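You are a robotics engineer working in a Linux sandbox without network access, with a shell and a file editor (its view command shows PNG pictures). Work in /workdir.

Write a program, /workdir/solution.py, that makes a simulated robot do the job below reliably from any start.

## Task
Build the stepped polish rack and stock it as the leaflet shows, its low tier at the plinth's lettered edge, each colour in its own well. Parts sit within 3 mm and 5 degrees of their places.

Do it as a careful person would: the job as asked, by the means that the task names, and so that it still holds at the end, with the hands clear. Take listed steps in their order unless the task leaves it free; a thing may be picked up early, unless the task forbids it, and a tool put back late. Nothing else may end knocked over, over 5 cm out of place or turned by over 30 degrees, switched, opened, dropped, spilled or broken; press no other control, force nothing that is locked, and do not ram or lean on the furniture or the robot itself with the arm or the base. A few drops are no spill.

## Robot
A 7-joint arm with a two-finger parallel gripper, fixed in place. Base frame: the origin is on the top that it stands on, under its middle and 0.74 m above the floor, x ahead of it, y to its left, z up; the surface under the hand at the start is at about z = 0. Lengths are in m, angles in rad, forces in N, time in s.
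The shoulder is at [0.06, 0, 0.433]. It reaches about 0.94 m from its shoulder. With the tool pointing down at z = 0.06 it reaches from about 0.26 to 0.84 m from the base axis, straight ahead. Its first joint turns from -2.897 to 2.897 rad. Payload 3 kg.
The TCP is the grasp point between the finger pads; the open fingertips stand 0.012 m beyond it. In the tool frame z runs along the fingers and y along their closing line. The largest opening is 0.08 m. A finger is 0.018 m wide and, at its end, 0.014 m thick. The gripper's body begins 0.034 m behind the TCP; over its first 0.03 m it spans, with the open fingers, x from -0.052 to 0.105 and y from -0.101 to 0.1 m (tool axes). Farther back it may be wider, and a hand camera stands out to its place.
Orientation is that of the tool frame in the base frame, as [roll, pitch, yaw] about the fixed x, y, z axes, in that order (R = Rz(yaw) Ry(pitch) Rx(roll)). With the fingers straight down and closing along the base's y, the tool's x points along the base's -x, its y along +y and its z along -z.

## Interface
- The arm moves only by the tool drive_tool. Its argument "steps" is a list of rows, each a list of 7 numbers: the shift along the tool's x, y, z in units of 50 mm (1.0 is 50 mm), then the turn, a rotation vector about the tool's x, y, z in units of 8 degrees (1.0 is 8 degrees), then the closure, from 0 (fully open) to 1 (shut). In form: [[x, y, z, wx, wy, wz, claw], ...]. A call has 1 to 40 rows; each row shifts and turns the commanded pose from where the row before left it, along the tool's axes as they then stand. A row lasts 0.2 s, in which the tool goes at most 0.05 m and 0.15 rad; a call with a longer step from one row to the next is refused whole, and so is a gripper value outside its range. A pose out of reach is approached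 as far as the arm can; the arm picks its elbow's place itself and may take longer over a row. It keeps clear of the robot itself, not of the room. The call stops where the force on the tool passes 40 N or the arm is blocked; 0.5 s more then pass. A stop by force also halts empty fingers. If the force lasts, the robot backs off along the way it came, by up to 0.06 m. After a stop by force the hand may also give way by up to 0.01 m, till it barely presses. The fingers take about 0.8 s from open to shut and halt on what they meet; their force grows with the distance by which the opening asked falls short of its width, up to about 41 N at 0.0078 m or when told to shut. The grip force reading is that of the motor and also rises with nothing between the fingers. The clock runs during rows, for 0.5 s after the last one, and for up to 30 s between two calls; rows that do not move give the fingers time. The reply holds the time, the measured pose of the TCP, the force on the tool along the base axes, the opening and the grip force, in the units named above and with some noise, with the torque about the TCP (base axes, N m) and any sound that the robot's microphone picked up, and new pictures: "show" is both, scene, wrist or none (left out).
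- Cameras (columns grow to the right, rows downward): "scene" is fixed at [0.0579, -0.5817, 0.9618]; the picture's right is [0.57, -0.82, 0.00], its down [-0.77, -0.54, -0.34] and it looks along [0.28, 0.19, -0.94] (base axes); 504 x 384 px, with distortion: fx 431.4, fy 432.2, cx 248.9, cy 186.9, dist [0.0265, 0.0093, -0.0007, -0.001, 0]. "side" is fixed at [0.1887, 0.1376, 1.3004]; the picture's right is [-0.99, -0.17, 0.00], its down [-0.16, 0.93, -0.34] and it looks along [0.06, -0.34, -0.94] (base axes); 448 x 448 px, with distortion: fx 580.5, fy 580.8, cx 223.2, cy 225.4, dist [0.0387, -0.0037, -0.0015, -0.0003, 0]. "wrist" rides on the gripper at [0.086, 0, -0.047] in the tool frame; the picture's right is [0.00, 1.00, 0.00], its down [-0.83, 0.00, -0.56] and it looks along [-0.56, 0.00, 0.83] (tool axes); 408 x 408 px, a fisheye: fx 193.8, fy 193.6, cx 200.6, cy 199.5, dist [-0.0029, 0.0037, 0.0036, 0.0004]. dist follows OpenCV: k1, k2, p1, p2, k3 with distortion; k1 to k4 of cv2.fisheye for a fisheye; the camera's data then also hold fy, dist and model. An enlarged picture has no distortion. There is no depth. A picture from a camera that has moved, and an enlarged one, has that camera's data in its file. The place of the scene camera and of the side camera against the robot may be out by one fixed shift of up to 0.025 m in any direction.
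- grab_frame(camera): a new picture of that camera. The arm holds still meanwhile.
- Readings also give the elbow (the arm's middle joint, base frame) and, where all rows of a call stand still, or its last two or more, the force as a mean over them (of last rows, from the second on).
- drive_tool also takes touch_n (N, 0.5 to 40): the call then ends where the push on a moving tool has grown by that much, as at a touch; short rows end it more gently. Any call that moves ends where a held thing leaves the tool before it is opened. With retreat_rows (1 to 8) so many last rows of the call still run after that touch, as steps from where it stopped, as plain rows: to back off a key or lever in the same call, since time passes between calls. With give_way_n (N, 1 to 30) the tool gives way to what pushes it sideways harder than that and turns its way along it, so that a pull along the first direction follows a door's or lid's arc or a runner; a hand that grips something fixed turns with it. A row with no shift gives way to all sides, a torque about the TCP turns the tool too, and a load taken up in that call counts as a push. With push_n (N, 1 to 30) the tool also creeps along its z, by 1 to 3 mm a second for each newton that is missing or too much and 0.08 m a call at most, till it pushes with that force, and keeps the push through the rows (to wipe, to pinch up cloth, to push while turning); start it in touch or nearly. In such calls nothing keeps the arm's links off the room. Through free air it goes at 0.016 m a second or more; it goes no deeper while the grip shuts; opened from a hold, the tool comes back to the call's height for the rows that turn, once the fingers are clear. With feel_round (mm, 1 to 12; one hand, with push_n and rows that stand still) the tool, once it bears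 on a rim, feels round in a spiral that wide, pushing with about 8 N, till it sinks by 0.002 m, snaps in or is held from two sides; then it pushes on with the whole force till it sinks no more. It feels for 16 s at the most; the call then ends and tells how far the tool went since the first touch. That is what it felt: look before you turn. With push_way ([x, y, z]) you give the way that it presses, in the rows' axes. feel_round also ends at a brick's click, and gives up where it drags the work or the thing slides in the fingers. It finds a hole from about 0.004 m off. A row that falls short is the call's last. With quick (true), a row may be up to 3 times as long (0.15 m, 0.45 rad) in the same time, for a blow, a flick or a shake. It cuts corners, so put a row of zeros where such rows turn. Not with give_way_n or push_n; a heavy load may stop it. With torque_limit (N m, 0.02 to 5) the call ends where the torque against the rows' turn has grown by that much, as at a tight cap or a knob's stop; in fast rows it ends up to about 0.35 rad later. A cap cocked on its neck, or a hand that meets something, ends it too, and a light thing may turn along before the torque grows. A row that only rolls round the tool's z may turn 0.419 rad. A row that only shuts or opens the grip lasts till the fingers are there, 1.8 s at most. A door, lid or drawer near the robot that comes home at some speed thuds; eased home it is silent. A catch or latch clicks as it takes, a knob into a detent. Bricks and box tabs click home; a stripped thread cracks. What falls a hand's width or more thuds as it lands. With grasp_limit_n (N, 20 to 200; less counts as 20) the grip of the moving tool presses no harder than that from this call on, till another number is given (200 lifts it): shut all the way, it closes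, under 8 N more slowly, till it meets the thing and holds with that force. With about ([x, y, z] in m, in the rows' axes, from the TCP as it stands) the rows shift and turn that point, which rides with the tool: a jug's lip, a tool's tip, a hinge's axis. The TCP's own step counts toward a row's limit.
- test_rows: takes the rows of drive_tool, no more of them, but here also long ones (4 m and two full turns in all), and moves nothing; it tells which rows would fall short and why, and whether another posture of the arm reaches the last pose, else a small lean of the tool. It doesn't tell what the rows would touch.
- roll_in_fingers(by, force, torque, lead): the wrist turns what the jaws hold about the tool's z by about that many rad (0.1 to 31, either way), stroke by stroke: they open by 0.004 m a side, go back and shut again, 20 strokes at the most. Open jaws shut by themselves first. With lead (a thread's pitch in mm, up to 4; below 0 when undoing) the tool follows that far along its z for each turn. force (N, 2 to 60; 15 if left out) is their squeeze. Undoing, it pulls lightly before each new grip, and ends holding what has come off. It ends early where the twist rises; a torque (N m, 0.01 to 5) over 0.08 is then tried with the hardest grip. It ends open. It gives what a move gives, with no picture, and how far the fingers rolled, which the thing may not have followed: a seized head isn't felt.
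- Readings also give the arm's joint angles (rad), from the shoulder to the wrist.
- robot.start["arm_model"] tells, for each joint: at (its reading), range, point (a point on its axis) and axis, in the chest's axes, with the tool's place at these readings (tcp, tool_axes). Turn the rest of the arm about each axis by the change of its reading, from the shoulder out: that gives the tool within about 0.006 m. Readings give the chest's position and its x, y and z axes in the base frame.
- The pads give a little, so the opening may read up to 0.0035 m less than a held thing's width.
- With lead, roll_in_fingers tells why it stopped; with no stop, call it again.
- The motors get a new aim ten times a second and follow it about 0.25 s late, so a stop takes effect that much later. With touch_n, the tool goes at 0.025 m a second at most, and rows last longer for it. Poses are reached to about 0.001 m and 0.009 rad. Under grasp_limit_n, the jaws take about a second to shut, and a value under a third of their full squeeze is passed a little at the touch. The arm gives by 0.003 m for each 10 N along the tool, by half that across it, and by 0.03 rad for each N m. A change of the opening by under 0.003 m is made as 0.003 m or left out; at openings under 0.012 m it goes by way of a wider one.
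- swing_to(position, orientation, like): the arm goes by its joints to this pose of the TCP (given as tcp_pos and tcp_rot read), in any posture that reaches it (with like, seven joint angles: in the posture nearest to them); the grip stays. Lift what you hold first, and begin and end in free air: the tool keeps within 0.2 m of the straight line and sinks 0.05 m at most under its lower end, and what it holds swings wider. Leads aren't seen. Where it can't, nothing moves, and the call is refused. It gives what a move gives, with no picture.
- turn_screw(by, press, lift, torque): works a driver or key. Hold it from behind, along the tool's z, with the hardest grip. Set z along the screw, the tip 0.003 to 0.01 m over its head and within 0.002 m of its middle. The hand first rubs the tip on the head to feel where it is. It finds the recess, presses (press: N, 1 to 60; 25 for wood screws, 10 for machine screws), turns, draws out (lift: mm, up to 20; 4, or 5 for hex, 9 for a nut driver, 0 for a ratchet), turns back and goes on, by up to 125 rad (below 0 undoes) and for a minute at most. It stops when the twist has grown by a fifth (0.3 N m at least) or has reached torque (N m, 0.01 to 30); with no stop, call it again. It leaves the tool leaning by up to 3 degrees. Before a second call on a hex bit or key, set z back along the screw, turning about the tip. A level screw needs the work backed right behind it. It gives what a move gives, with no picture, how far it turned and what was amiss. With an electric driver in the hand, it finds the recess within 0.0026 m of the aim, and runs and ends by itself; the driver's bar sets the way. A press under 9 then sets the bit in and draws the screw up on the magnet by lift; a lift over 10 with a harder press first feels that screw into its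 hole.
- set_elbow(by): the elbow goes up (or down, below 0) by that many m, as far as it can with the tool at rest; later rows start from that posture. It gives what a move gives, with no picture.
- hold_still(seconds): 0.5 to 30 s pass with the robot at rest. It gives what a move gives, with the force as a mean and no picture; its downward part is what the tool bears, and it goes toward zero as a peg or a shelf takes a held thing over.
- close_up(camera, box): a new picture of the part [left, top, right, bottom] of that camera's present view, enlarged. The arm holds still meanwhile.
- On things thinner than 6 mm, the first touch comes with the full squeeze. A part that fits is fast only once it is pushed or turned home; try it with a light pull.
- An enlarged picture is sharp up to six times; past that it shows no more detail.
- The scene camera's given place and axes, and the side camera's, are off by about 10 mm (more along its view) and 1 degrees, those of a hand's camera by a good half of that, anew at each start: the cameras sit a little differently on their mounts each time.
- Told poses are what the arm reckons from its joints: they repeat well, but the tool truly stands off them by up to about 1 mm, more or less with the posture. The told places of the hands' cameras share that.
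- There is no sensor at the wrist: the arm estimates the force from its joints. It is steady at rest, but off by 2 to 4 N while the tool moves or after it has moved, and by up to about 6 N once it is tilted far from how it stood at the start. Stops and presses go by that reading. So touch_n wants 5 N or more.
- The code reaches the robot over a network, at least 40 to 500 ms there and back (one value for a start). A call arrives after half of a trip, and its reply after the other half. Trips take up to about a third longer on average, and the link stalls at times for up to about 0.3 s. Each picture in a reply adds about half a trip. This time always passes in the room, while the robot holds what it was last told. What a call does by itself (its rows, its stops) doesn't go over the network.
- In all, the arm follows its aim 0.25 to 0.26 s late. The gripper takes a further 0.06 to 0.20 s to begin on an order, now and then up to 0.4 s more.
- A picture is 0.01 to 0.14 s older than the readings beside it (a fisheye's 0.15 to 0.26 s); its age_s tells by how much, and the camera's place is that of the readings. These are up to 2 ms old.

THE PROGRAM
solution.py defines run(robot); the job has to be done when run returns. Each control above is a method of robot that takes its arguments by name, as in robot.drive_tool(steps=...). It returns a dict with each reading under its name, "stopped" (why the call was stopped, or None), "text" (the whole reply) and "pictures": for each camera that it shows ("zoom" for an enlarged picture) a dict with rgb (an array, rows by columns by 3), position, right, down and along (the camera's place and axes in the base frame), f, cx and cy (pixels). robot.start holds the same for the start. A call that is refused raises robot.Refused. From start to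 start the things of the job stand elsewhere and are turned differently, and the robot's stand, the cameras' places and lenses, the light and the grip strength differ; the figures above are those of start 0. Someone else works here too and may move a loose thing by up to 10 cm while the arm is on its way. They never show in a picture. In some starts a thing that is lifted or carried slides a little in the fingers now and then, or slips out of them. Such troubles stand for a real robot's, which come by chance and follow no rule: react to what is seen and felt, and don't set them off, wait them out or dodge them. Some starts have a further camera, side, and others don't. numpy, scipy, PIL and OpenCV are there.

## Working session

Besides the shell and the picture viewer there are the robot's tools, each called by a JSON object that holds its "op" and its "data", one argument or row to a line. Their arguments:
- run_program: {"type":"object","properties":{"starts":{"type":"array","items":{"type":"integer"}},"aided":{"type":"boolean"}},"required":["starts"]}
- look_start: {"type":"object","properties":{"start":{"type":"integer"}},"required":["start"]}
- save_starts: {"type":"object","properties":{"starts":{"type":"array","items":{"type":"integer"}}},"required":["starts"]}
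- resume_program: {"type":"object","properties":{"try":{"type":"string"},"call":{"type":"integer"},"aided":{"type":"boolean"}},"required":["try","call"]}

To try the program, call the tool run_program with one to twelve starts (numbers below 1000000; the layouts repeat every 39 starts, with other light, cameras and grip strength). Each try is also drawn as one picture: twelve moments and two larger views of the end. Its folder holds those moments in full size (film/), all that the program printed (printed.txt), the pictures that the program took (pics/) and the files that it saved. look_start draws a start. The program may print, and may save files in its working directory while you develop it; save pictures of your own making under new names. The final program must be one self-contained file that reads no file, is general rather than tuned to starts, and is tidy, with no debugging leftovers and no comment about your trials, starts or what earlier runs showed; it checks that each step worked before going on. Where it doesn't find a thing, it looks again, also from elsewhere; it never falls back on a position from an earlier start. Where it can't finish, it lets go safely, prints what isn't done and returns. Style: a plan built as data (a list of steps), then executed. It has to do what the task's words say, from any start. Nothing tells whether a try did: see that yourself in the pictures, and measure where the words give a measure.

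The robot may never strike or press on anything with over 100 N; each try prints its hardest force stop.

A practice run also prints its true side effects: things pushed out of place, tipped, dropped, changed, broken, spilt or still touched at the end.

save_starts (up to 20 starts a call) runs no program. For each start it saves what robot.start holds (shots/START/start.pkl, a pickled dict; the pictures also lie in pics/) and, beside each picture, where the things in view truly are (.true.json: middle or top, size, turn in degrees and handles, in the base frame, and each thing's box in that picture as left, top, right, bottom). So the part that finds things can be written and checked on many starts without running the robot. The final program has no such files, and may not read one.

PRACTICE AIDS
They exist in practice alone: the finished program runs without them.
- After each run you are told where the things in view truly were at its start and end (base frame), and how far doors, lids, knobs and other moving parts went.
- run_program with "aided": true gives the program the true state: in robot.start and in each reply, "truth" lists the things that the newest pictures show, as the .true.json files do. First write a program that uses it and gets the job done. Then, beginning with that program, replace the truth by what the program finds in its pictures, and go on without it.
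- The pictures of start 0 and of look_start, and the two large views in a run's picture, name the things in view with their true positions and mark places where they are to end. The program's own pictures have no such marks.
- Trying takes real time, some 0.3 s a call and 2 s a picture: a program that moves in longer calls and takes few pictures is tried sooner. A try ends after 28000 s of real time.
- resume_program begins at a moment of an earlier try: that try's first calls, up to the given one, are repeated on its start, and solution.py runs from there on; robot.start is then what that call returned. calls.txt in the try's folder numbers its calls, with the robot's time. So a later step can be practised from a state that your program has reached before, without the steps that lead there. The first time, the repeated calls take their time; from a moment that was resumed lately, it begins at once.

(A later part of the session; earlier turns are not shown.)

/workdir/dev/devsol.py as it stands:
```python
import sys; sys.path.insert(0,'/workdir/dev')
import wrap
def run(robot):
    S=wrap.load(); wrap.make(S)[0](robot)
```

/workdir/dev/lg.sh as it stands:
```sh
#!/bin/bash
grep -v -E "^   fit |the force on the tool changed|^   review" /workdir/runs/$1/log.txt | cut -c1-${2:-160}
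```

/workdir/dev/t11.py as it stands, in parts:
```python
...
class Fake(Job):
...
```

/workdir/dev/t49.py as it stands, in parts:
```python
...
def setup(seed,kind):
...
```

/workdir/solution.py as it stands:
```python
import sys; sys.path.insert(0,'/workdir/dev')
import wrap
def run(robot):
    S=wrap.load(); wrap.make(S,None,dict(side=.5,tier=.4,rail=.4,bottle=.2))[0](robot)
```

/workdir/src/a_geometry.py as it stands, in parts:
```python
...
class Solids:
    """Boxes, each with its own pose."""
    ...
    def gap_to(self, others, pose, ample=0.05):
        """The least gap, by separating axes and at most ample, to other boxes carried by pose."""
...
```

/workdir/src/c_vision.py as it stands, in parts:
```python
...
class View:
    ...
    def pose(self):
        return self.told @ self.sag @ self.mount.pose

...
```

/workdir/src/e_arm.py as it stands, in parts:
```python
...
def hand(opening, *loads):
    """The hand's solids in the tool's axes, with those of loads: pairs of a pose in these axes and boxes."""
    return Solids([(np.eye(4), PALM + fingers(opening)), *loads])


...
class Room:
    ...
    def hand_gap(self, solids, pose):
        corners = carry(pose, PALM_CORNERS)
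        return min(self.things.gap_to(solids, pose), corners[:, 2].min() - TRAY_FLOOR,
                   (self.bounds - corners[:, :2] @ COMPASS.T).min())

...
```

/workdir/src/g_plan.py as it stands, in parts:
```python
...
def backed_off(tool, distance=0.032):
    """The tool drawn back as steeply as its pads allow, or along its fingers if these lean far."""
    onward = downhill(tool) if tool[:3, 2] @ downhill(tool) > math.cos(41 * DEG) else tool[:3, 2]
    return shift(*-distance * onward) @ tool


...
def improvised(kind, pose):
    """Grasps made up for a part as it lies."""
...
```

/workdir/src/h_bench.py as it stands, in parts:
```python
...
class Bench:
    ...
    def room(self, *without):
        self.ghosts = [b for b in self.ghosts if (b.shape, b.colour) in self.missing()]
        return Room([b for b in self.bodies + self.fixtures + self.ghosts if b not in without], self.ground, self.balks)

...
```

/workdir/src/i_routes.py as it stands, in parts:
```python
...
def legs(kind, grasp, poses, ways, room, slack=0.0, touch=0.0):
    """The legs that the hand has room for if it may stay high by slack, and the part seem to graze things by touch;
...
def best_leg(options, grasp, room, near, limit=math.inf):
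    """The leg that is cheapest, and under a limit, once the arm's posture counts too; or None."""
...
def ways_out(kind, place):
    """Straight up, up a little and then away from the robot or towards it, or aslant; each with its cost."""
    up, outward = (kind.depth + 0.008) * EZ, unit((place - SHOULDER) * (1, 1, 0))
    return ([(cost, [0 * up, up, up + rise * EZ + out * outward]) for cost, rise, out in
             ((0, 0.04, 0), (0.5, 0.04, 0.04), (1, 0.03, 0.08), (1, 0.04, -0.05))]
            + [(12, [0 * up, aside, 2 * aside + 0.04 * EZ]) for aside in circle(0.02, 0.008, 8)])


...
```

```bash
cd /workdir && cat > dev/t51.py <<'EOF'
"""t51.py kind SEED... : why a synthetic drop can't be planned"""
from t49 import *
kind=dict(s=SIDES,t=TIERS,r=RAILS,b=BOTTLES)[sys.argv[1]]
for seed in map(int,sys.argv[2:]):
    B,step,d=setup(seed,kind); part=B.loose[-1]; room=B.room(part); j=Fake(B,True)
    G=list(improvised(kind,part.pose)); n=np.zeros(5,int); n[0]=len(G); best=-1; who=None
    for g in G:
        tool=part.pose@g.pose; bare=hand(g.opening)
        a=min(room.hand_gap(bare,tool),room.hand_gap(bare,backed_off(tool)))
        if a>best: best=a; bt=(tool,bare,g)
        n[1]+=a>MM
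        tk=legs(kind,g,[part.pose],ways_out(kind,part.place),room,touch=.003); n[2]+=bool(tk)
        if tk and n[3]<3: n[3]+=bool(best_leg(tk,g,room,j.arm.joints))
    near=[(b.shape.name,round(Solids([(b.pose,b.shape.solids)]).gap_to(part.shape.body,part.pose)*1000)) for b in B.bodies+B.fixtures if b is not part]
    print(d,'grasps,clear,leg,posture',n[:4],'best gap %.1f'%(best*1000),[x for x in near if x[1]<25])
    if G and best<MM:
        tool,bare,g=bt
        print('    hand gaps',[(b.shape.name,round(Solids([(b.pose,b.shape.solids)]).gap_to(bare,tool)*1000,1)) for b in B.bodies+B.fixtures if b is not part and Solids([(b.pose,b.shape.solids)]).gap_to(bare,tool)<.004],'stand %.0f'%(1000*Solids([(np.eye(4),STAND)]).gap_to(bare,tool)))
EOF
cd dev && export OMP_NUM_THREADS=1 && timeout 500 python3 t51.py r 0 1 2 3 4 5 6 7 8 9 10 11 12 13 14 15 16 17 18 19
```

```text
0 L33 rail of the middle tier at [ 428. -531.    2.] z [0. 1. 0.] grasps,clear,leg,posture [170  10  10   3] best gap 11.2 [('bottle', 17), ('leaflet', 2)]
1 L18 rail of the middle tier at [ 358. -435.   21.] z [0. 1. 0.] grasps,clear,leg,posture [170   9   0   0] best gap 12.2 [('plinth', 0), ('tier', 17)]
2 L32 rail of the low tier at [ 377. -659.    2.] z [0. 1. 0.] grasps,clear,leg,posture [170   0   0   0] best gap -1.0 [('bottle', 3), ('rail', 3), ('rail', 3), ('bushings', 3)]
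    hand gaps [('bottle', np.float64(-1.0)), ('rail', np.float64(3.2)), ('bushings', np.float64(-0.2))] stand 50
3 L31 rail of the low tier at [ 421. -529.    2.] z [0. 1. 0.] grasps,clear,leg,posture [170   0   0   0] best gap -6.0 [('rail', 21), ('rail', 3), ('leaflet', 23), ('bushings', 3)]
    hand gaps [('bottle', np.float64(-6.0)), ('bottle', np.float64(3.7)), ('rail', np.float64(-5.6)), ('rail', np.float64(0.8))] stand 50
4 L28 rail of the top tier at [442. 150.   2.] z [0. 1. 0.] grasps,clear,leg,posture [170   0   0   0] best gap -2.8 [('leaflet', 7), ('plinth', 3), ('side', 19), ('bushings', 9), ('bushings', 3), ('bushings', 9)]
    hand gaps [('bushings', np.float64(-2.8)), ('bushings', np.float64(-2.6))] stand 50
5 L26 rail of the top tier at [ 428. -295.   16.] z [0.13 0.97 0.2 ] grasps,clear,leg,posture [1213    0    0    0] best gap -1.5 [('leaflet', 23), ('plinth', 0), ('side', 12)]
    hand gaps [('tier', np.float64(0.2)), ('bushings', np.float64(-1.5))] stand 50
6 L17 rail of the middle tier at [ 289. -355.    2.] z [0. 1. 0.] grasps,clear,leg,posture [170   0   0   0] best gap -0.1 [('bottle', 3), ('bottle', 7), ('bottle', 19)]
    hand gaps [('bottle', np.float64(-0.1))] stand 50
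7 L36 rail of the middle tier at [ 389. -288.   21.] z [0. 1. 0.] grasps,clear,leg,posture [170   0   0   0] best gap -3.7 [('plinth', 0), ('side', 13), ('tier', 17), ('rail', 21)]
    hand gaps [('leaflet', np.float64(3.5)), ('plinth', np.float64(1.1)), ('tier', np.float64(-3.7)), ('rail', np.float64(1.4))] stand 50
8 L28 rail of the low tier at [382.  80.   2.] z [0. 1. 0.] grasps,clear,leg,posture [170   0   0   0] best gap -3.3 [('bottle', 15), ('plinth', 7), ('side', 23)]
    hand gaps [('bottle', np.float64(2.0)), ('plinth', np.float64(1.1)), ('tier', np.float64(-3.3))] stand 50
9 L16 rail of the top tier at [ 379. -613.    2.] z [0. 1. 0.] grasps,clear,leg,posture [170   2   2   2] best gap 9.1 [('bottle', 3), ('bottle', 22), ('bushings', 10), ('bushings', 3), ('bushings', 5)]
10 L30 rail of the top tier at [472. 114.  10.] z [0. 1. 0.] grasps,clear,leg,posture [170  11  11   3] best gap 5.0 [('leaflet', 14), ('bushings', 3)]
11 L5 rail of the low tier at [ 423. -509.   18.] z [0. 0. 1.] grasps,clear,leg,posture [1054  118  118    3] best gap 18.6 [('rail', 1), ('rail', 3), ('bushings', 22)]
12 L23 rail of the low tier at [354. -75.  26.] z [-0.04  0.9   0.43] grasps,clear,leg,posture [1232   71    0    0] best gap 4.7 [('plinth', 0), ('tier', 4)]
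13 L34 rail of the top tier at [ 400. -337.   31.] z [-0.1  -0.09  0.99] grasps,clear,leg,posture [1070   45   45    3] best gap 14.7 [('plinth', 0), ('side', 0), ('tier', 21)]
14 L5 rail of the top tier at [ 399. -666.   18.] z [0. 0. 1.] grasps,clear,leg,posture [1054  503  503    3] best gap 40.3 [('bushings', 12), ('bushings', 12)]
15 L36 rail of the top tier at [ 280. -359.   10.] z [0. 1. 0.] grasps,clear,leg,posture [170  11  11   3] best gap 9.8 [('bottle', 23), ('plinth', 14)]
16 L21 rail of the middle tier at [457. 132.  10.] z [0. 1. 0.] grasps,clear,leg,posture [170  12  12   3] best gap 5.6 [('leaflet', 6), ('bushings', 22)]
17 L28 rail of the top tier at [488.  50.   2.] z [0. 1. 0.] grasps,clear,leg,posture [170   2   2   2] best gap 2.8 [('bottle', 3), ('bottle', 19), ('bushings', 21), ('bushings', 16), ('bushings', 12)]
18 L34 rail of the middle tier at [ 388. -430.   18.] z [0. 0. 1.] grasps,clear,leg,posture [1054   93   93    3] best gap 13.1 []
19 L22 rail of the middle tier at [ 381. -421.    2.] z [0. 1. 0.] grasps,clear,leg,posture [170   0   0   0] best gap 0.1 [('rail', 3), ('plinth', 19), ('bushings', 3), ('bushings', 3)]
    hand gaps [('bottle', np.float64(2.0)), ('tier', np.float64(0.1)), ('rail', np.float64(0.8))] stand 50
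```

```bash
cd /workdir/dev && export OMP_NUM_THREADS=1 && (timeout 560 python3 t11.py 9 29 30 6 24 0 > /tmp/a.txt 2>&1 &  timeout 560 python3 t11.py 12 27 36 35 1 21 > /tmp/b.txt 2>&1; wait; cat /tmp/a.txt /tmp/b.txt | cut -c1-900)
```

```text
9 18s top:4.1+1.5+0.7/w67,8°/11,23/21,27 ora:0.0+0.2+0.9/w15,0°/14,6/29,3pp blu:0.0+0.2+1.0/w15,0°/46,6/27,4p
29 17s R:4.7+0.9+0.9/w67,25°/16,5/26,18 tea:0.0+0.2+0.9/w15,0°/28,6/36,4p
30 19s top:1.1+2.3+2.7/w47,12°/3,22/39p,26 rt:6.8+1.1+2.1/w4,10°/4,10/28,21p
6 239s low:4.0+0.3+1.5/w67,0°/28,14/6pp,17pp mid:0.6+2.7+1.9/w47,12°/4,10/27p,16p rail of the low tier:FAIL HIND HIND HIND HIND HIND HIND red bottle:FAIL HIND HIND HIND HIND HIND HIND orange bottle:FAIL yel:0.0+0.2+4.0/w15,0°/18,5/35,1p gre:0.2+0.4+1.6/w15,15°/22,11/5p,4p
24 208s low:4.0+0.3+1.4/w67,0°/28,14/28,17pp rl:12.9+0.7+6.6/w4,13°/6,0/17,1p rm:0.7+0.8+1.3/w4,5°/6,10/1,15p HIND HIND HIND HIND HIND HIND red bottle:FAIL HIND HIND HIND HIND HIND HIND orange bottle:FAIL yel:0.1+0.4+2.7/w15,10°/14,5/30,7p gre:0.2+0.6+1.0/w15,15°/16,11/12p,4p tea:0.2+0.2+1.7/w15,15°/13,5/12p,4p blu:0.2+0.2+1.3/w15,15°/35,5/12p,4p
0 13s R:4.7+3.3+1.4/w67,25°/16,5/11pp,9pp top:0.4+2.4+0.3/w47,0°/11,21/9pp,9p
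12 17s R:5.0+0.6+4.5/w67,30°/7,7/19,13
27 38s rig:0.0+0.3+0.3/w10,0°/50,50/4p,29 R:4.7+1.0+0.9/w67,25°/16,5/29p,10 rm:1.7+1.2+2.2/w4,5°/5,7/24p,18p ora:0.1+0.5+1.9/w15,10°/25,5/12,4p yel:0.2+0.4+1.4/w15,15°/15,5/12p,3p
36 18s R:4.1+1.5+0.7/w67,8°/7,27/24,22p
35 50s rig:0.2+0.5+0.3/w10,10°/50,50/5p,31 low:0.4+1.6+1.8/w47,0°/3,17/36,9p mid:0.6+2.5+0.7/w47,12°/4,18/9pp,16p rl:1.9+0.6+6.4/w4,0°/7,-2/23,2pp rm:2.9+1.3+1.0/w4,13°/5,9/2p,14ppp rt:1.6+3.1+0.6/w4,5°/1,17/15pp,29 red:0.1+0.3+2.2/w15,10°/16,12/30,9ppp
1 34s rig:0.0+0.9+0.4/w10,0°/50,50/4p,35 top:3.2+0.8+3.0/w47,25°/20,20/28,16ppp rm:2.9+1.2+1.0/w4,13°/5,7/25p,22pp red:0.1+0.4+1.9/w15,10°/15,12/32,4p ora:0.1+0.5+1.8/w15,10°/22,5/12p,4p gre:0.2+0.2+1.0/w15,15°/15,11/28,4pp
21 20s rig:0.2+2.2+4.6/w10,10°/50,1/4,20 low:0.0+1.3+0.4/w47,0°/4,17/2,26 rt:2.8+0.8+1.5/w4,10°/5,10/29,21p blu:0.1+0.2+1.0/w15,10°/17,5/31,4pp
```

```bash
cd /workdir && cp dev/devsol.py solution.py && cp -r src dev/src_023
```

```text
(no output)
```

{"op": "run_program", "data": {
  "starts": [84,102,68,51,66,74],
  "aided": true
}}

```text
start 84: the program ran to its end; ended at 1365 s after 642 calls; force stops 0; side effects: none; picture: runs/023_start84/film.png
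truly, at the start (base frame, m): rack plinth middle [0.305, -0.004, 0.01], turned -94.0 degrees; stepped side middle [0.39, 0.255, 0.066], turned 175.0 degrees; stepped side middle [0.44, 0.25, 0.066], turned 175.0 degrees; rack tier middle [0.189, 0.273, 0.016], turned -95.0 degrees; guard rail middle [0.383, -0.272, 0.026], turned -88.0 degrees; gel polish middle [0.124, -0.25, 0.034], turned -135.0 degrees; gel polish middle [0.347, -0.329, 0.042], turned -39.0 degrees; gel polish middle [0.258, -0.227, 0.042], turned -160.0 degrees; rack tier middle [0.263, 0.266, 0.016], turned -95.0 degrees; guard rail middle [0.418, -0.271, 0.026], turned -88.0 degrees; gel polish middle [0.27, -0.342, 0.042], turned -88.0 degrees; gel polish middle [0.194, -0.25, 0.042], turned -134.0 degrees; gel polish middle [0.326, -0.274, 0.042], turned -88.0 degrees; rack tier middle [0.336, 0.26, 0.016], turned -95.0 degrees; guard rail middle [0.453, -0.269, 0.026], turned -88.0 degrees; gel polish middle [0.255, -0.303, 0.042], turned 92.0 degrees
truly, at the end (base frame, m): rack plinth middle [0.346, -0.01, 0.01], turned -93.0 degrees; stepped side middle [0.342, -0.094, 0.065], turned -93.0 degrees; stepped side middle [0.35, 0.075, 0.065], turned -93.0 degrees; rack tier middle [0.396, -0.012, 0.119], turned -93.0 degrees; guard rail middle [0.279, -0.006, 0.063], turned 87.0 degrees; gel polish middle [0.124, -0.25, 0.034], turned -135.0 degrees; gel polish middle [0.347, -0.329, 0.042], turned -39.0 degrees; gel polish middle [0.258, -0.227, 0.042], turned -160.0 degrees; rack tier middle [0.346, -0.009, 0.084], turned -93.0 degrees; guard rail middle [0.38, -0.011, 0.133], turned -93.0 degrees; gel polish middle [0.27, -0.342, 0.042], turned -88.0 degrees; gel polish middle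 [0.194, -0.25, 0.042], turned -134.0 degrees; gel polish middle [0.326, -0.274, 0.042], turned -88.0 degrees; rack tier middle [0.296, -0.007, 0.049], turned -93.0 degrees; guard rail middle [0.354, 0.003, 0.094], turned 88.0 degrees; gel polish middle [0.255, -0.303, 0.042], turned 92.0 degrees
rail of the top tier: the part does not sit right
rail of the top tier: the part does not sit right
rail of the top tier: the fingers met something
rail of the top tier: the part does not go in
rail of the top tier: the part is not where it was
rail of the middle tier: there is no way to take the part
Not done: rail of the middle tier, red bottle, orange bottle, yellow bottle, green bottle, teal bottle, blue bottle, purple bottle, pink bottle, black bottle

start 102: the program ran to its end; ended at 467 s after 199 calls; force stops 0; side effects: none; picture: runs/023_start102/film.png
truly, at the start (base frame, m): rack plinth middle [0.315, -0.015, 0.01], turned -90.0 degrees; stepped side middle [0.393, 0.246, 0.066], turned 172.0 degrees; stepped side middle [0.443, 0.239, 0.066], turned 172.0 degrees; rack tier middle [0.193, 0.275, 0.016], turned -98.0 degrees; guard rail middle [0.38, -0.28, 0.026], turned -90.0 degrees; gel polish middle [0.213, -0.267, 0.042], turned 76.0 degrees; gel polish middle [0.317, -0.364, 0.042], turned 125.0 degrees; gel polish middle [0.265, -0.214, 0.042], turned -90.0 degrees; rack tier middle [0.267, 0.264, 0.016], turned -98.0 degrees; guard rail middle [0.415, -0.28, 0.026], turned -90.0 degrees; gel polish middle [0.265, -0.346, 0.042], turned -90.0 degrees; gel polish middle [0.109, -0.237, 0.034], turned -126.0 degrees; gel polish middle [0.323, -0.28, 0.042], turned -90.0 degrees; rack tier middle [0.34, 0.254, 0.016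], turned -98.0 degrees; guard rail middle [0.45, -0.28, 0.026], turned -90.0 degrees; gel polish middle [0.269, -0.272, 0.042], turned 36.0 degrees
truly, at the end (base frame, m): rack plinth middle [0.353, -0.015, 0.01], turned -90.0 degrees; stepped side middle [0.353, -0.101, 0.065], turned -90.0 degrees; stepped side middle [0.353, 0.07, 0.065], turned -90.0 degrees; rack tier middle [0.193, 0.275, 0.016], turned -98.0 degrees; guard rail middle [0.38, -0.28, 0.026], turned -90.0 degrees; gel polish middle [0.213, -0.267, 0.042], turned 76.0 degrees; gel polish middle [0.317, -0.364, 0.042], turned 125.0 degrees; gel polish middle [0.265, -0.214, 0.042], turned -90.0 degrees; rack tier middle [0.351, -0.017, 0.09], turned -89.0 degrees; guard rail middle [0.415, -0.28, 0.026], turned -90.0 degrees; gel polish middle [0.265, -0.346, 0.042], turned -90.0 degrees; gel polish middle [0.109, -0.237, 0.034], turned -126.0 degrees; gel polish middle [0.323, -0.28, 0.042], turned -90.0 degrees; rack tier middle [0.304, -0.015, 0.049], turned -90.0 degrees; guard rail middle [0.45, -0.28, 0.026], turned -90.0 degrees; gel polish middle [0.269, -0.272, 0.042], turned 36.0 degrees
middle tier: the part does not sit right
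middle tier: there is no way to take the part
middle tier: there is no way to take the part
Not done: middle tier, top tier, rail of the low tier, rail of the middle tier, rail of the top tier, red bottle, orange bottle, yellow bottle, green bottle, teal bottle, blue bottle, purple bottle, pink bottle, black bottle

start 68: the program ran to its end; ended at 735 s after 566 calls; force stops 0; side effects: none; picture: runs/023_start68/film.png
truly, at the start (base frame, m): rack plinth middle [0.355, -0.131, 0.01], turned 20.0 degrees; stepped side middle [0.393, 0.155, 0.066], turned -179.0 degrees; stepped side middle [0.443, 0.156, 0.066], turned -179.0 degrees; rack tier middle [0.191, 0.151, 0.016], turned -89.0 degrees; guard rail middle [0.38, -0.38, 0.026], turned -90.0 degrees; gel polish middle [0.107, -0.373, 0.034], turned -155.0 degrees; gel polish middle [0.323, -0.446, 0.042], turned -90.0 degrees; gel polish middle [0.246, -0.318, 0.042], turned -162.0 degrees; rack tier middle [0.265, 0.152, 0.016], turned -89.0 degrees; guard rail middle [0.415, -0.38, 0.026], turned -90.0 degrees; gel polish middle [0.258, -0.471, 0.042], turned -32.0 degrees; gel polish middle [0.11, -0.286, 0.014], turned 70.0 degrees; gel polish middle [0.323, -0.38, 0.042], turned -90.0 degrees; rack tier middle [0.339, 0.154, 0.016], turned -89.0 degrees; guard rail middle [0.45, -0.38, 0.026], turned -90.0 degrees; gel polish middle [0.265, -0.38, 0.042], turned -90.0 degrees
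truly, at the end (base frame, m): rack plinth middle [0.355, -0.131, 0.01], turned 20.0 degrees; stepped side middle [0.275, -0.16, 0.065], turned 20.0 degrees; stepped side middle [0.435, -0.101, 0.065], turned 20.0 degrees; rack tier middle [0.338, -0.083, 0.118], turned 20.0 degrees; guard rail middle [0.378, -0.192, 0.063], turned -160.0 degrees; gel polish middle [0.328, -0.19, 0.079], turned 64.0 degrees; gel polish middle [0.371, -0.173, 0.079], turned -40.0 degrees; gel polish middle [0.415, -0.157, 0.079], turned -111.0 degrees; rack tier middle [0.355, -0.13, 0.084], turned 20.0 degrees; guard rail middle [0.361, -0.145, 0.098], turned -160.0 degrees; gel polish middle [0.31, -0.143, 0.114], turned 49.0 degrees; gel polish middle [0.354, -0.126, 0.114], turned 62.0 degrees; gel polish middle [0.398, -0.11, 0.114], turned -10.0 degrees; rack tier middle [0.372, -0.177, 0.049], turned 20.0 degrees; guard rail middle [0.344, -0.098, 0.133], turned 20.0 degrees; gel polish middle [0.293, -0.096, 0.149], turned -79.0 degrees
The rack is built and stocked.

start 51: the program ran to its end; ended at 473 s after 227 calls; force stops 0; side effects: none; picture: runs/023_start51/film.png
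truly, at the start (base frame, m): rack plinth middle [0.333, -0.359, 0.01], turned -90.0 degrees; stepped side middle [0.405, -0.09, 0.066], turned -180.0 degrees; stepped side middle [0.455, -0.09, 0.066], turned -180.0 degrees; rack tier middle [0.203, -0.09, 0.016], turned -90.0 degrees; guard rail middle [0.38, -0.63, 0.026], turned -90.0 degrees; gel polish middle [0.115, -0.589, 0.034], turned 164.0 degrees; gel polish middle [0.323, -0.696, 0.042], turned -90.0 degrees; gel polish middle [0.265, -0.564, 0.042], turned -90.0 degrees; rack tier middle [0.277, -0.09, 0.016], turned -90.0 degrees; guard rail middle [0.415, -0.63, 0.026], turned -90.0 degrees; gel polish middle [0.265, -0.696, 0.042], turned -90.0 degrees; gel polish middle [0.207, -0.564, 0.042], turned -90.0 degrees; gel polish middle [0.323, -0.63, 0.042], turned -90.0 degrees; rack tier middle [0.351, -0.09, 0.016], turned -90.0 degrees; guard rail middle [0.45, -0.63, 0.026], turned -90.0 degrees; gel polish middle [0.276, -0.619, 0.042], turned 16.0 degrees
truly, at the end (base frame, m): rack plinth middle [0.333, -0.359, 0.01], turned -90.0 degrees; stepped side middle [0.333, -0.274, 0.065], turned -90.0 degrees; stepped side middle [0.334, -0.444, 0.065], turned -90.0 degrees; rack tier middle [0.384, -0.359, 0.119], turned -90.0 degrees; guard rail middle [0.38, -0.63, 0.026], turned -90.0 degrees; gel polish middle [0.115, -0.589, 0.034], turned 164.0 degrees; gel polish middle [0.323, -0.696, 0.042], turned -90.0 degrees; gel polish middle [0.265, -0.564, 0.042], turned -90.0 degrees; rack tier middle [0.334, -0.359, 0.084], turned -90.0 degrees; guard rail middle [0.415, -0.63, 0.026], turned -90.0 degrees; gel polish middle [0.265, -0.696, 0.042], turned -90.0 degrees; gel polish middle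 [0.207, -0.564, 0.042], turned -90.0 degrees; gel polish middle [0.323, -0.63, 0.042], turned -90.0 degrees; rack tier middle [0.284, -0.36, 0.049], turned -90.0 degrees; guard rail middle [0.45, -0.63, 0.026], turned -90.0 degrees; gel polish middle [0.276, -0.619, 0.042], turned 16.0 degrees
rail of the low tier: there is no way to take the part
rail of the middle tier: there is no way to take the part
rail of the top tier: there is no way to take the part
rail of the low tier: there is no way to take the part
rail of the middle tier: there is no way to take the part
rail of the top tier: there is no way to take the part
Not done: rail of the low tier, rail of the middle tier, rail of the top tier, red bottle, orange bottle, yellow bottle, green bottle, teal bottle, blue bottle, purple bottle, pink bottle, black bottle

start 66: the program ran to its end; ended at 914 s after 611 calls; force stops 0; side effects: none; picture: runs/023_start66/film.png
truly, at the start (base frame, m): rack plinth middle [0.322, -0.107, 0.01], turned -88.0 degrees; stepped side middle [0.388, 0.152, 0.066], turned -178.0 degrees; stepped side middle [0.438, 0.153, 0.066], turned -178.0 degrees; rack tier middle [0.186, 0.145, 0.016], turned -88.0 degrees; guard rail middle [0.38, -0.38, 0.026], turned -90.0 degrees; gel polish middle [0.048, -0.372, 0.034], turned -121.0 degrees; gel polish middle [0.3, -0.459, 0.042], turned -144.0 degrees; gel polish middle [0.265, -0.314, 0.042], turned -90.0 degrees; rack tier middle [0.26, 0.147, 0.016], turned -88.0 degrees; guard rail middle [0.415, -0.38, 0.026], turned -90.0 degrees; gel polish middle [0.237, -0.44, 0.042], turned -158.0 degrees; gel polish middle [0.121, -0.337, 0.034], turned -121.0 degrees; gel polish middle [0.323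, -0.38, 0.042], turned -90.0 degrees; rack tier middle [0.334, 0.15, 0.016], turned -88.0 degrees; guard rail middle [0.45, -0.38, 0.026], turned -90.0 degrees; gel polish middle [0.237, -0.358, 0.042], turned 107.0 degrees
truly, at the end (base frame, m): rack plinth middle [0.335, -0.107, 0.01], turned -89.0 degrees; stepped side middle [0.334, -0.022, 0.065], turned -89.0 degrees; stepped side middle [0.337, -0.192, 0.065], turned -89.0 degrees; rack tier middle [0.385, -0.107, 0.118], turned -89.0 degrees; guard rail middle [0.318, -0.106, 0.098], turned -89.0 degrees; gel polish middle [0.288, -0.062, 0.079], turned -164.0 degrees; gel polish middle [0.289, -0.108, 0.079], turned -158.0 degrees; gel polish middle [0.292, -0.156, 0.079], turned 3.0 degrees; rack tier middle [0.335, -0.106, 0.084], turned -89.0 degrees; guard rail middle [0.27, -0.109, 0.063], turned 91.0 degrees; gel polish middle [0.338, -0.059, 0.114], turned -96.0 degrees; gel polish middle [0.339, -0.107, 0.114], turned -16.0 degrees; gel polish middle [0.339, -0.153, 0.114], turned 135.0 degrees; rack tier middle [0.286, -0.108, 0.049], turned -89.0 degrees; guard rail middle [0.369, -0.107, 0.133], turned 91.0 degrees; gel polish middle [0.387, -0.06, 0.149], turned 153.0 degrees
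top tier: the part is not where it was
The rack is built and stocked.

start 74: the program ran to its end; ended at 733 s after 556 calls; force stops 0; side effects: none; picture: runs/023_start74/film.png
truly, at the start (base frame, m): rack plinth middle [0.333, -0.022, 0.01], turned -92.0 degrees; stepped side middle [0.39, 0.254, 0.066], turned -175.0 degrees; stepped side middle [0.44, 0.259, 0.066], turned -175.0 degrees; rack tier middle [0.189, 0.235, 0.016], turned -85.0 degrees; guard rail middle [0.38, -0.28, 0.026], turned -90.0 degrees; gel polish middle [0.215, -0.309, 0.042], turned 75.0 degrees; gel polish middle [0.323, -0.346, 0.042], turned -90.0 degrees; gel polish middle [0.265, -0.214, 0.042], turned -90.0 degrees; rack tier middle [0.263, 0.242, 0.016], turned -85.0 degrees; guard rail middle [0.415, -0.28, 0.026], turned -90.0 degrees; gel polish middle [0.265, -0.346, 0.042], turned -90.0 degrees; gel polish middle [0.13, -0.28, 0.034], turned -145.0 degrees; gel polish middle [0.343, -0.292, 0.042], turned -72.0 degrees; rack tier middle [0.336, 0.249, 0.016], turned -85.0 degrees; guard rail middle [0.45, -0.28, 0.026], turned -90.0 degrees; gel polish middle [0.265, -0.28, 0.042], turned -90.0 degrees
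truly, at the end (base frame, m): rack plinth middle [0.372, -0.024, 0.01], turned -92.0 degrees; stepped side middle [0.37, -0.109, 0.065], turned -92.0 degrees; stepped side middle [0.375, 0.061, 0.065], turned -92.0 degrees; rack tier middle [0.373, -0.024, 0.084], turned -92.0 degrees; guard rail middle [0.359, -0.024, 0.098], turned -92.0 degrees; gel polish middle [0.33, 0.025, 0.079], turned 166.0 degrees; gel polish middle [0.328, -0.022, 0.079], turned -3.0 degrees; gel polish middle [0.326, -0.069, 0.079], turned -45.0 degrees; rack tier middle [0.324, -0.022, 0.049], turned -92.0 degrees; guard rail middle [0.308, -0.021, 0.063], turned 88.0 degrees; gel polish middle [0.38, 0.022, 0.114], turned -32.0 degrees; gel polish middle [0.378, -0.024, 0.114], turned -69.0 degrees; gel polish middle [0.376, -0.071, 0.114], turned -14.0 degrees; rack tier middle [0.423, -0.026, 0.118], turned -92.0 degrees; guard rail middle [0.407, -0.025, 0.133], turned -92.0 degrees; gel polish middle [0.429, 0.021, 0.149], turned -104.0 degrees
The rack is built and stocked.
```

```bash
cd /workdir; dev/lg.sh 023_start51 200 | tail -50
```

```text
STEP middle tier #126 t=298
  take #126 t=298 tier  [277.58 -90.68  16.11] w 47 tool z [ 0.  0. -1.] at [ 0.  0. 13.] cost 2.6 0.4 [-0.84  0.48  0.14  2.72 -2.27  0.08 -0.02]
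   #127 off goal by 1.4 mm 0.002 rad [-1.    0.95 -0.1 ] [-0.93 -0.24 -0.09  2.6  -0.03  0.78 -2.57]
   confirm [ 0.03  0.32 -0.68] 0.99 
   took w 46.6 F 35.9
   grip slid [-0.33 -0.   -0.29  3.08  2.3   3.16] w 46.6 sup 0.99
   rack share 0.91
   lowered: short 0.9 [-1.4, -0.1, -0.8]
   rack share 0.78
   seated? middle tier [ 0.13  0.3   0.66  2.47  0.46 -4.06] 0.97 358
STEP top tier #156 t=340
  take #156 t=340 tier  [203.89 -90.55  15.92] w 67 tool z [ 0.   -0.42 -0.91] at [-0.    9.07 20.5 ] cost 3.0 0.8 [-0.02  0.35 -0.35  3.03 -0.19  0.19 -3.32]
   confirm [-0.61  0.37 -0.44] 0.98 
   #164 off goal by 1.2 mm 0.003 rad [ 0.15 -0.94  0.68] [-0.11  0.5  -0.27  2.97 -0.26  0.1  -3.26]
   took w 63.7 F 36.1
   grip slid [ 0.05  0.   -0.39  4.5   2.06 -0.66] w 63.7 sup 0.81
   lowered: short 0.0 [-2.0, -0.8, 1.8]
STEP top tier #178 t=369
  take #178 t=369 tier  [277.61 -90.36  15.43] w 47 tool z [ 0.  0. -1.] at [ 0.  0. 13.] cost 1.3 0.6 [-0.83  0.48  0.13  2.72 -2.29  0.08 -3.13]
   #179 off goal by 1.0 mm 0.002 rad [-0.3 -0.6  0.8] [-0.17  0.48 -0.14  2.8  -0.21  0.28 -3.24]
   #180 off goal by 1.0 mm 0.003 rad [-0.9 -0.4  0.2] [-0.18  0.37 -0.15  2.84 -0.22  0.35 -3.24]
   confirm [ 1.06 -0.18  0.19] 0.99 
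   took w 46.6 F 36.3
   #193 off goal by 1.1 mm 0.003 rad [ 0.21  0.7  -0.76] [-0.66  0.24 -0.1   2.7  -1.74 -0.06 -2.75]
   grip slid [-0.04 -0.   -0.55 -4.95  1.43  1.05] w 46.6 sup 0.95
   rack share 0.90
   lowered: short -0.2 [-0.7, 0.4, 0.3]
   rack share 0.92
   seated? top tier [-0.01  0.27  0.25  3.8  -1.78  1.  ] 0.92 358
STEP rail of the low tier #208 t=412
   rack share 0.85
   seated? rail of the low tier [  -0.11   -1.31   -0.57 -149.02    9.41   -6.42] 0.37 467
   guesses [(array([ 362., -356.,   84.]), np.float64(0.64), 329), (array([ 365., -362.,   76.]), np.float64(0.68), 257), (array([ 369., -356.,   78.]), np.float64(0.66), 288), (array([ 376., -360.,  
   examined [ 375.9  -358.41   96.73] [ 0.   -0.93 -0.36] 0.53 306
   TRUTH guard rail [ 415. -630.   26.] yaw -90.0 tilt 0 [0.008, 0.045] nearest known 34 mm
STEP rail of the low tier #225 t=459
PRINT rail of the low tier: there is no way to take the part
STEP rail of the middle tier #225 t=459
PRINT rail of the middle tier: there is no way to take the part
STEP rail of the top tier #225 t=459
PRINT rail of the top tier: there is no way to take the part
STEP rail of the low tier #225 t=459
PRINT rail of the low tier: there is no way to take the part
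STEP rail of the middle tier #225 t=459
PRINT rail of the middle tier: there is no way to take the part
STEP rail of the top tier #225 t=459
PRINT rail of the top tier: there is no way to take the part
PRINT Not done: rail of the low tier, rail of the middle tier, rail of the top tier, red bottle, orange bottle, yellow bottle, green bottle, teal bottle, blue bottle, purple bottle, pink bottle, black
goal errors (50, 90, 99 %) [[0.47479244084339517, 0.9055385138138177, 1.4122099506019063], [3.552662902463519, 5.808335418934584, 9.335184813132244]]
real 767 s, cpu 174, rss 834 MB, clock 472, calls 226
```

```bash
cd /workdir && dev/lg.sh 023_start102 200 | tail -48
```

```text
  take #80 t=194 tier  [340.38 253.    15.85] w 67 tool z [ 0. -0. -1.] at [-0.   4.  18.5] cost 0.3 1.4 [ 0.71  0.46 -0.    2.69 -0.11 -0.02 -2.19]
   #82 off goal by 1.6 mm 0.002 rad [ 1.41 -0.11  0.64] [-0.13 -0.09 -0.21  2.91 -0.16  0.48 -0.19]
   confirm [-0.25  1.38  0.59] 0.97 
   took w 63.9 F 31.2
   #95 swing_to REFUSED it found no way there; nothing moved from [0.672, 0.271, 0.037, 2.751, -0.098, 0.117, -2.189] to [-0.475, -0.063, 0.574, 2.786, -1.899, -0.23, -1.548]
   #96 swing_to REFUSED it found no way there; nothing moved from [0.101, 0.101, 0.307, 2.772, -0.986, -0.056, -1.876] to [-0.475, -0.063, 0.574, 2.786, -1.899, -0.23, -1.548]
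   grip slid [ 0.19  0.    0.03 -3.03  4.16  1.97] w 63.9 sup 0.98
   rack share 0.86
   lowered: short -0.2 [0.0, 0.9, 1.1]
   #110 off goal by 1.9 mm 0.004 rad [-1.9  -0.34 -0.09] [-0.52  0.57  0.15  2.65 -2.28  0.11 -1.23]
   #112 off goal by 2.2 mm 0.002 rad [ 2.1   0.71 -0.19] [-0.39  0.43  0.03  2.72 -2.15  0.02 -1.34]
   rack share 0.84
   seated? low tier [-0.7   0.97  0.16  2.63  2.96 -0.58] 0.98 344
STEP middle tier #115 t=252
  take #115 t=252 tier  [267.4  263.8   15.88] w 47 tool z [-0.21  0.   -0.98] at [ 2.49  0.   14.61] cost 2.9 0.6 [ 1.09  0.49 -0.04  2.54  2.3   0.12 -2.66]
   #117 off goal by 1.7 mm 0.006 rad [-0.72 -0.65  1.43] [-0.17  0.01  0.06  2.58 -1.7  -0.18 -1.79]
   confirm [-0.13  0.68  0.36] 0.99 
   took w 46.6 F 30.8
   #130 swing_to REFUSED it found no way there; nothing moved from [0.885, 0.307, 0.206, 2.646, 2.051, 0.005, -2.396] to [0.477, -0.031, 0.404, 2.617, 1.439, -0.248, -2.575]
   #132 swing_to REFUSED it found no way there; nothing moved from [0.646, -0.024, 0.237, 2.604, 1.48, -0.257, -2.616] to [-0.013, 0.131, 0.078, 2.911, 1.168, 0.216, -2.664]
   #133 off goal by 1.4 mm 0.004 rad [-1.13 -0.54 -0.57] [ 0.43  0.05  0.05  2.75  1.35 -0.01 -2.66]
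   #135 off goal by 1.3 mm 0.004 rad [-1.12 -0.42 -0.48] [-0.01  0.13  0.07  2.91  1.16  0.22 -2.66]
   grip slid [ 0.55  0.    0.17 -3.99 -0.3   4.43] w 46.6 sup 0.98
   rack share 0.52
   lowered: short 5.0 [0.2, -0.4, -0.5]
   #147 off goal by 1.1 mm 0.002 rad [-0.63 -0.4   0.85] [-0.01  0.11  0.04  2.91  1.05  0.24 -2.58]
   rack share 0.80
   seated? middle tier [  1.69   0.11   0.67  44.41 -13.13  -8.53] 0.41 362
PRINT middle tier: the part does not sit right
STEP middle tier #148 t=304
   rack share 0.46
   seated? middle tier [ 0.87 -0.6   2.76 37.28 14.21  2.76] 0.34 1058
   guesses [(array([350.,   0.,  94.]), np.float64(0.68), 298), (array([350.,   0.,  94.]), np.float64(0.68), 298), (array([351.,   2.,  90.]), np.float64(0.61), 296), (array([351.,   2.,  90.]), np.f
   examined [350.23   2.03  94.61] [-0.04 -0.39 -0.92] 0.34 474
   guesses [(array([380., -89., 146.]), np.float64(0.29), 441), (array([344., -90., 181.]), np.float64(0.26), 132), (array([343., -91., 181.]), np.float64(0.25), 132), (array([ 424., -146.,  142.]), n
   guesses [(array([350., -17.,  94.]), np.float64(0.64), 662), (array([350., -17.,  94.]), np.float64(0.64), 662), (array([167.,  59.,  52.]), np.float64(0.59), 625), (array([167.,  59.,  52.]), np.f
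   examined [350.24 -17.07  94.16] [ 0.02  0.12 -0.99] 0.57 462
   TRUTH rack tier [351. -17.  90.] yaw -89.0 tilt 4 [0.075, 0.104] nearest known 4 mm
STEP middle tier #182 t=424
   rack share 0.68
   seated? low tier [ 0.1   0.09  0.34  8.69 -7.79 -1.41] 0.88 1139
STEP middle tier #190 t=434
PRINT middle tier: there is no way to take the part
STEP middle tier #190 t=434
PRINT middle tier: there is no way to take the part
PRINT Not done: middle tier, top tier, rail of the low tier, rail of the middle tier, rail of the top tier, red bottle, orange bottle, yellow bottle, green bottle, teal bottle, blue bottle, purple bot
goal errors (50, 90, 99 %) [[0.5091000076300776, 0.9126843639287425, 1.8742326109073113], [3.768432022389213, 5.64907130571107, 8.455239188219927]]
real 1083 s, cpu 480, rss 681 MB, clock 467, calls 191
```

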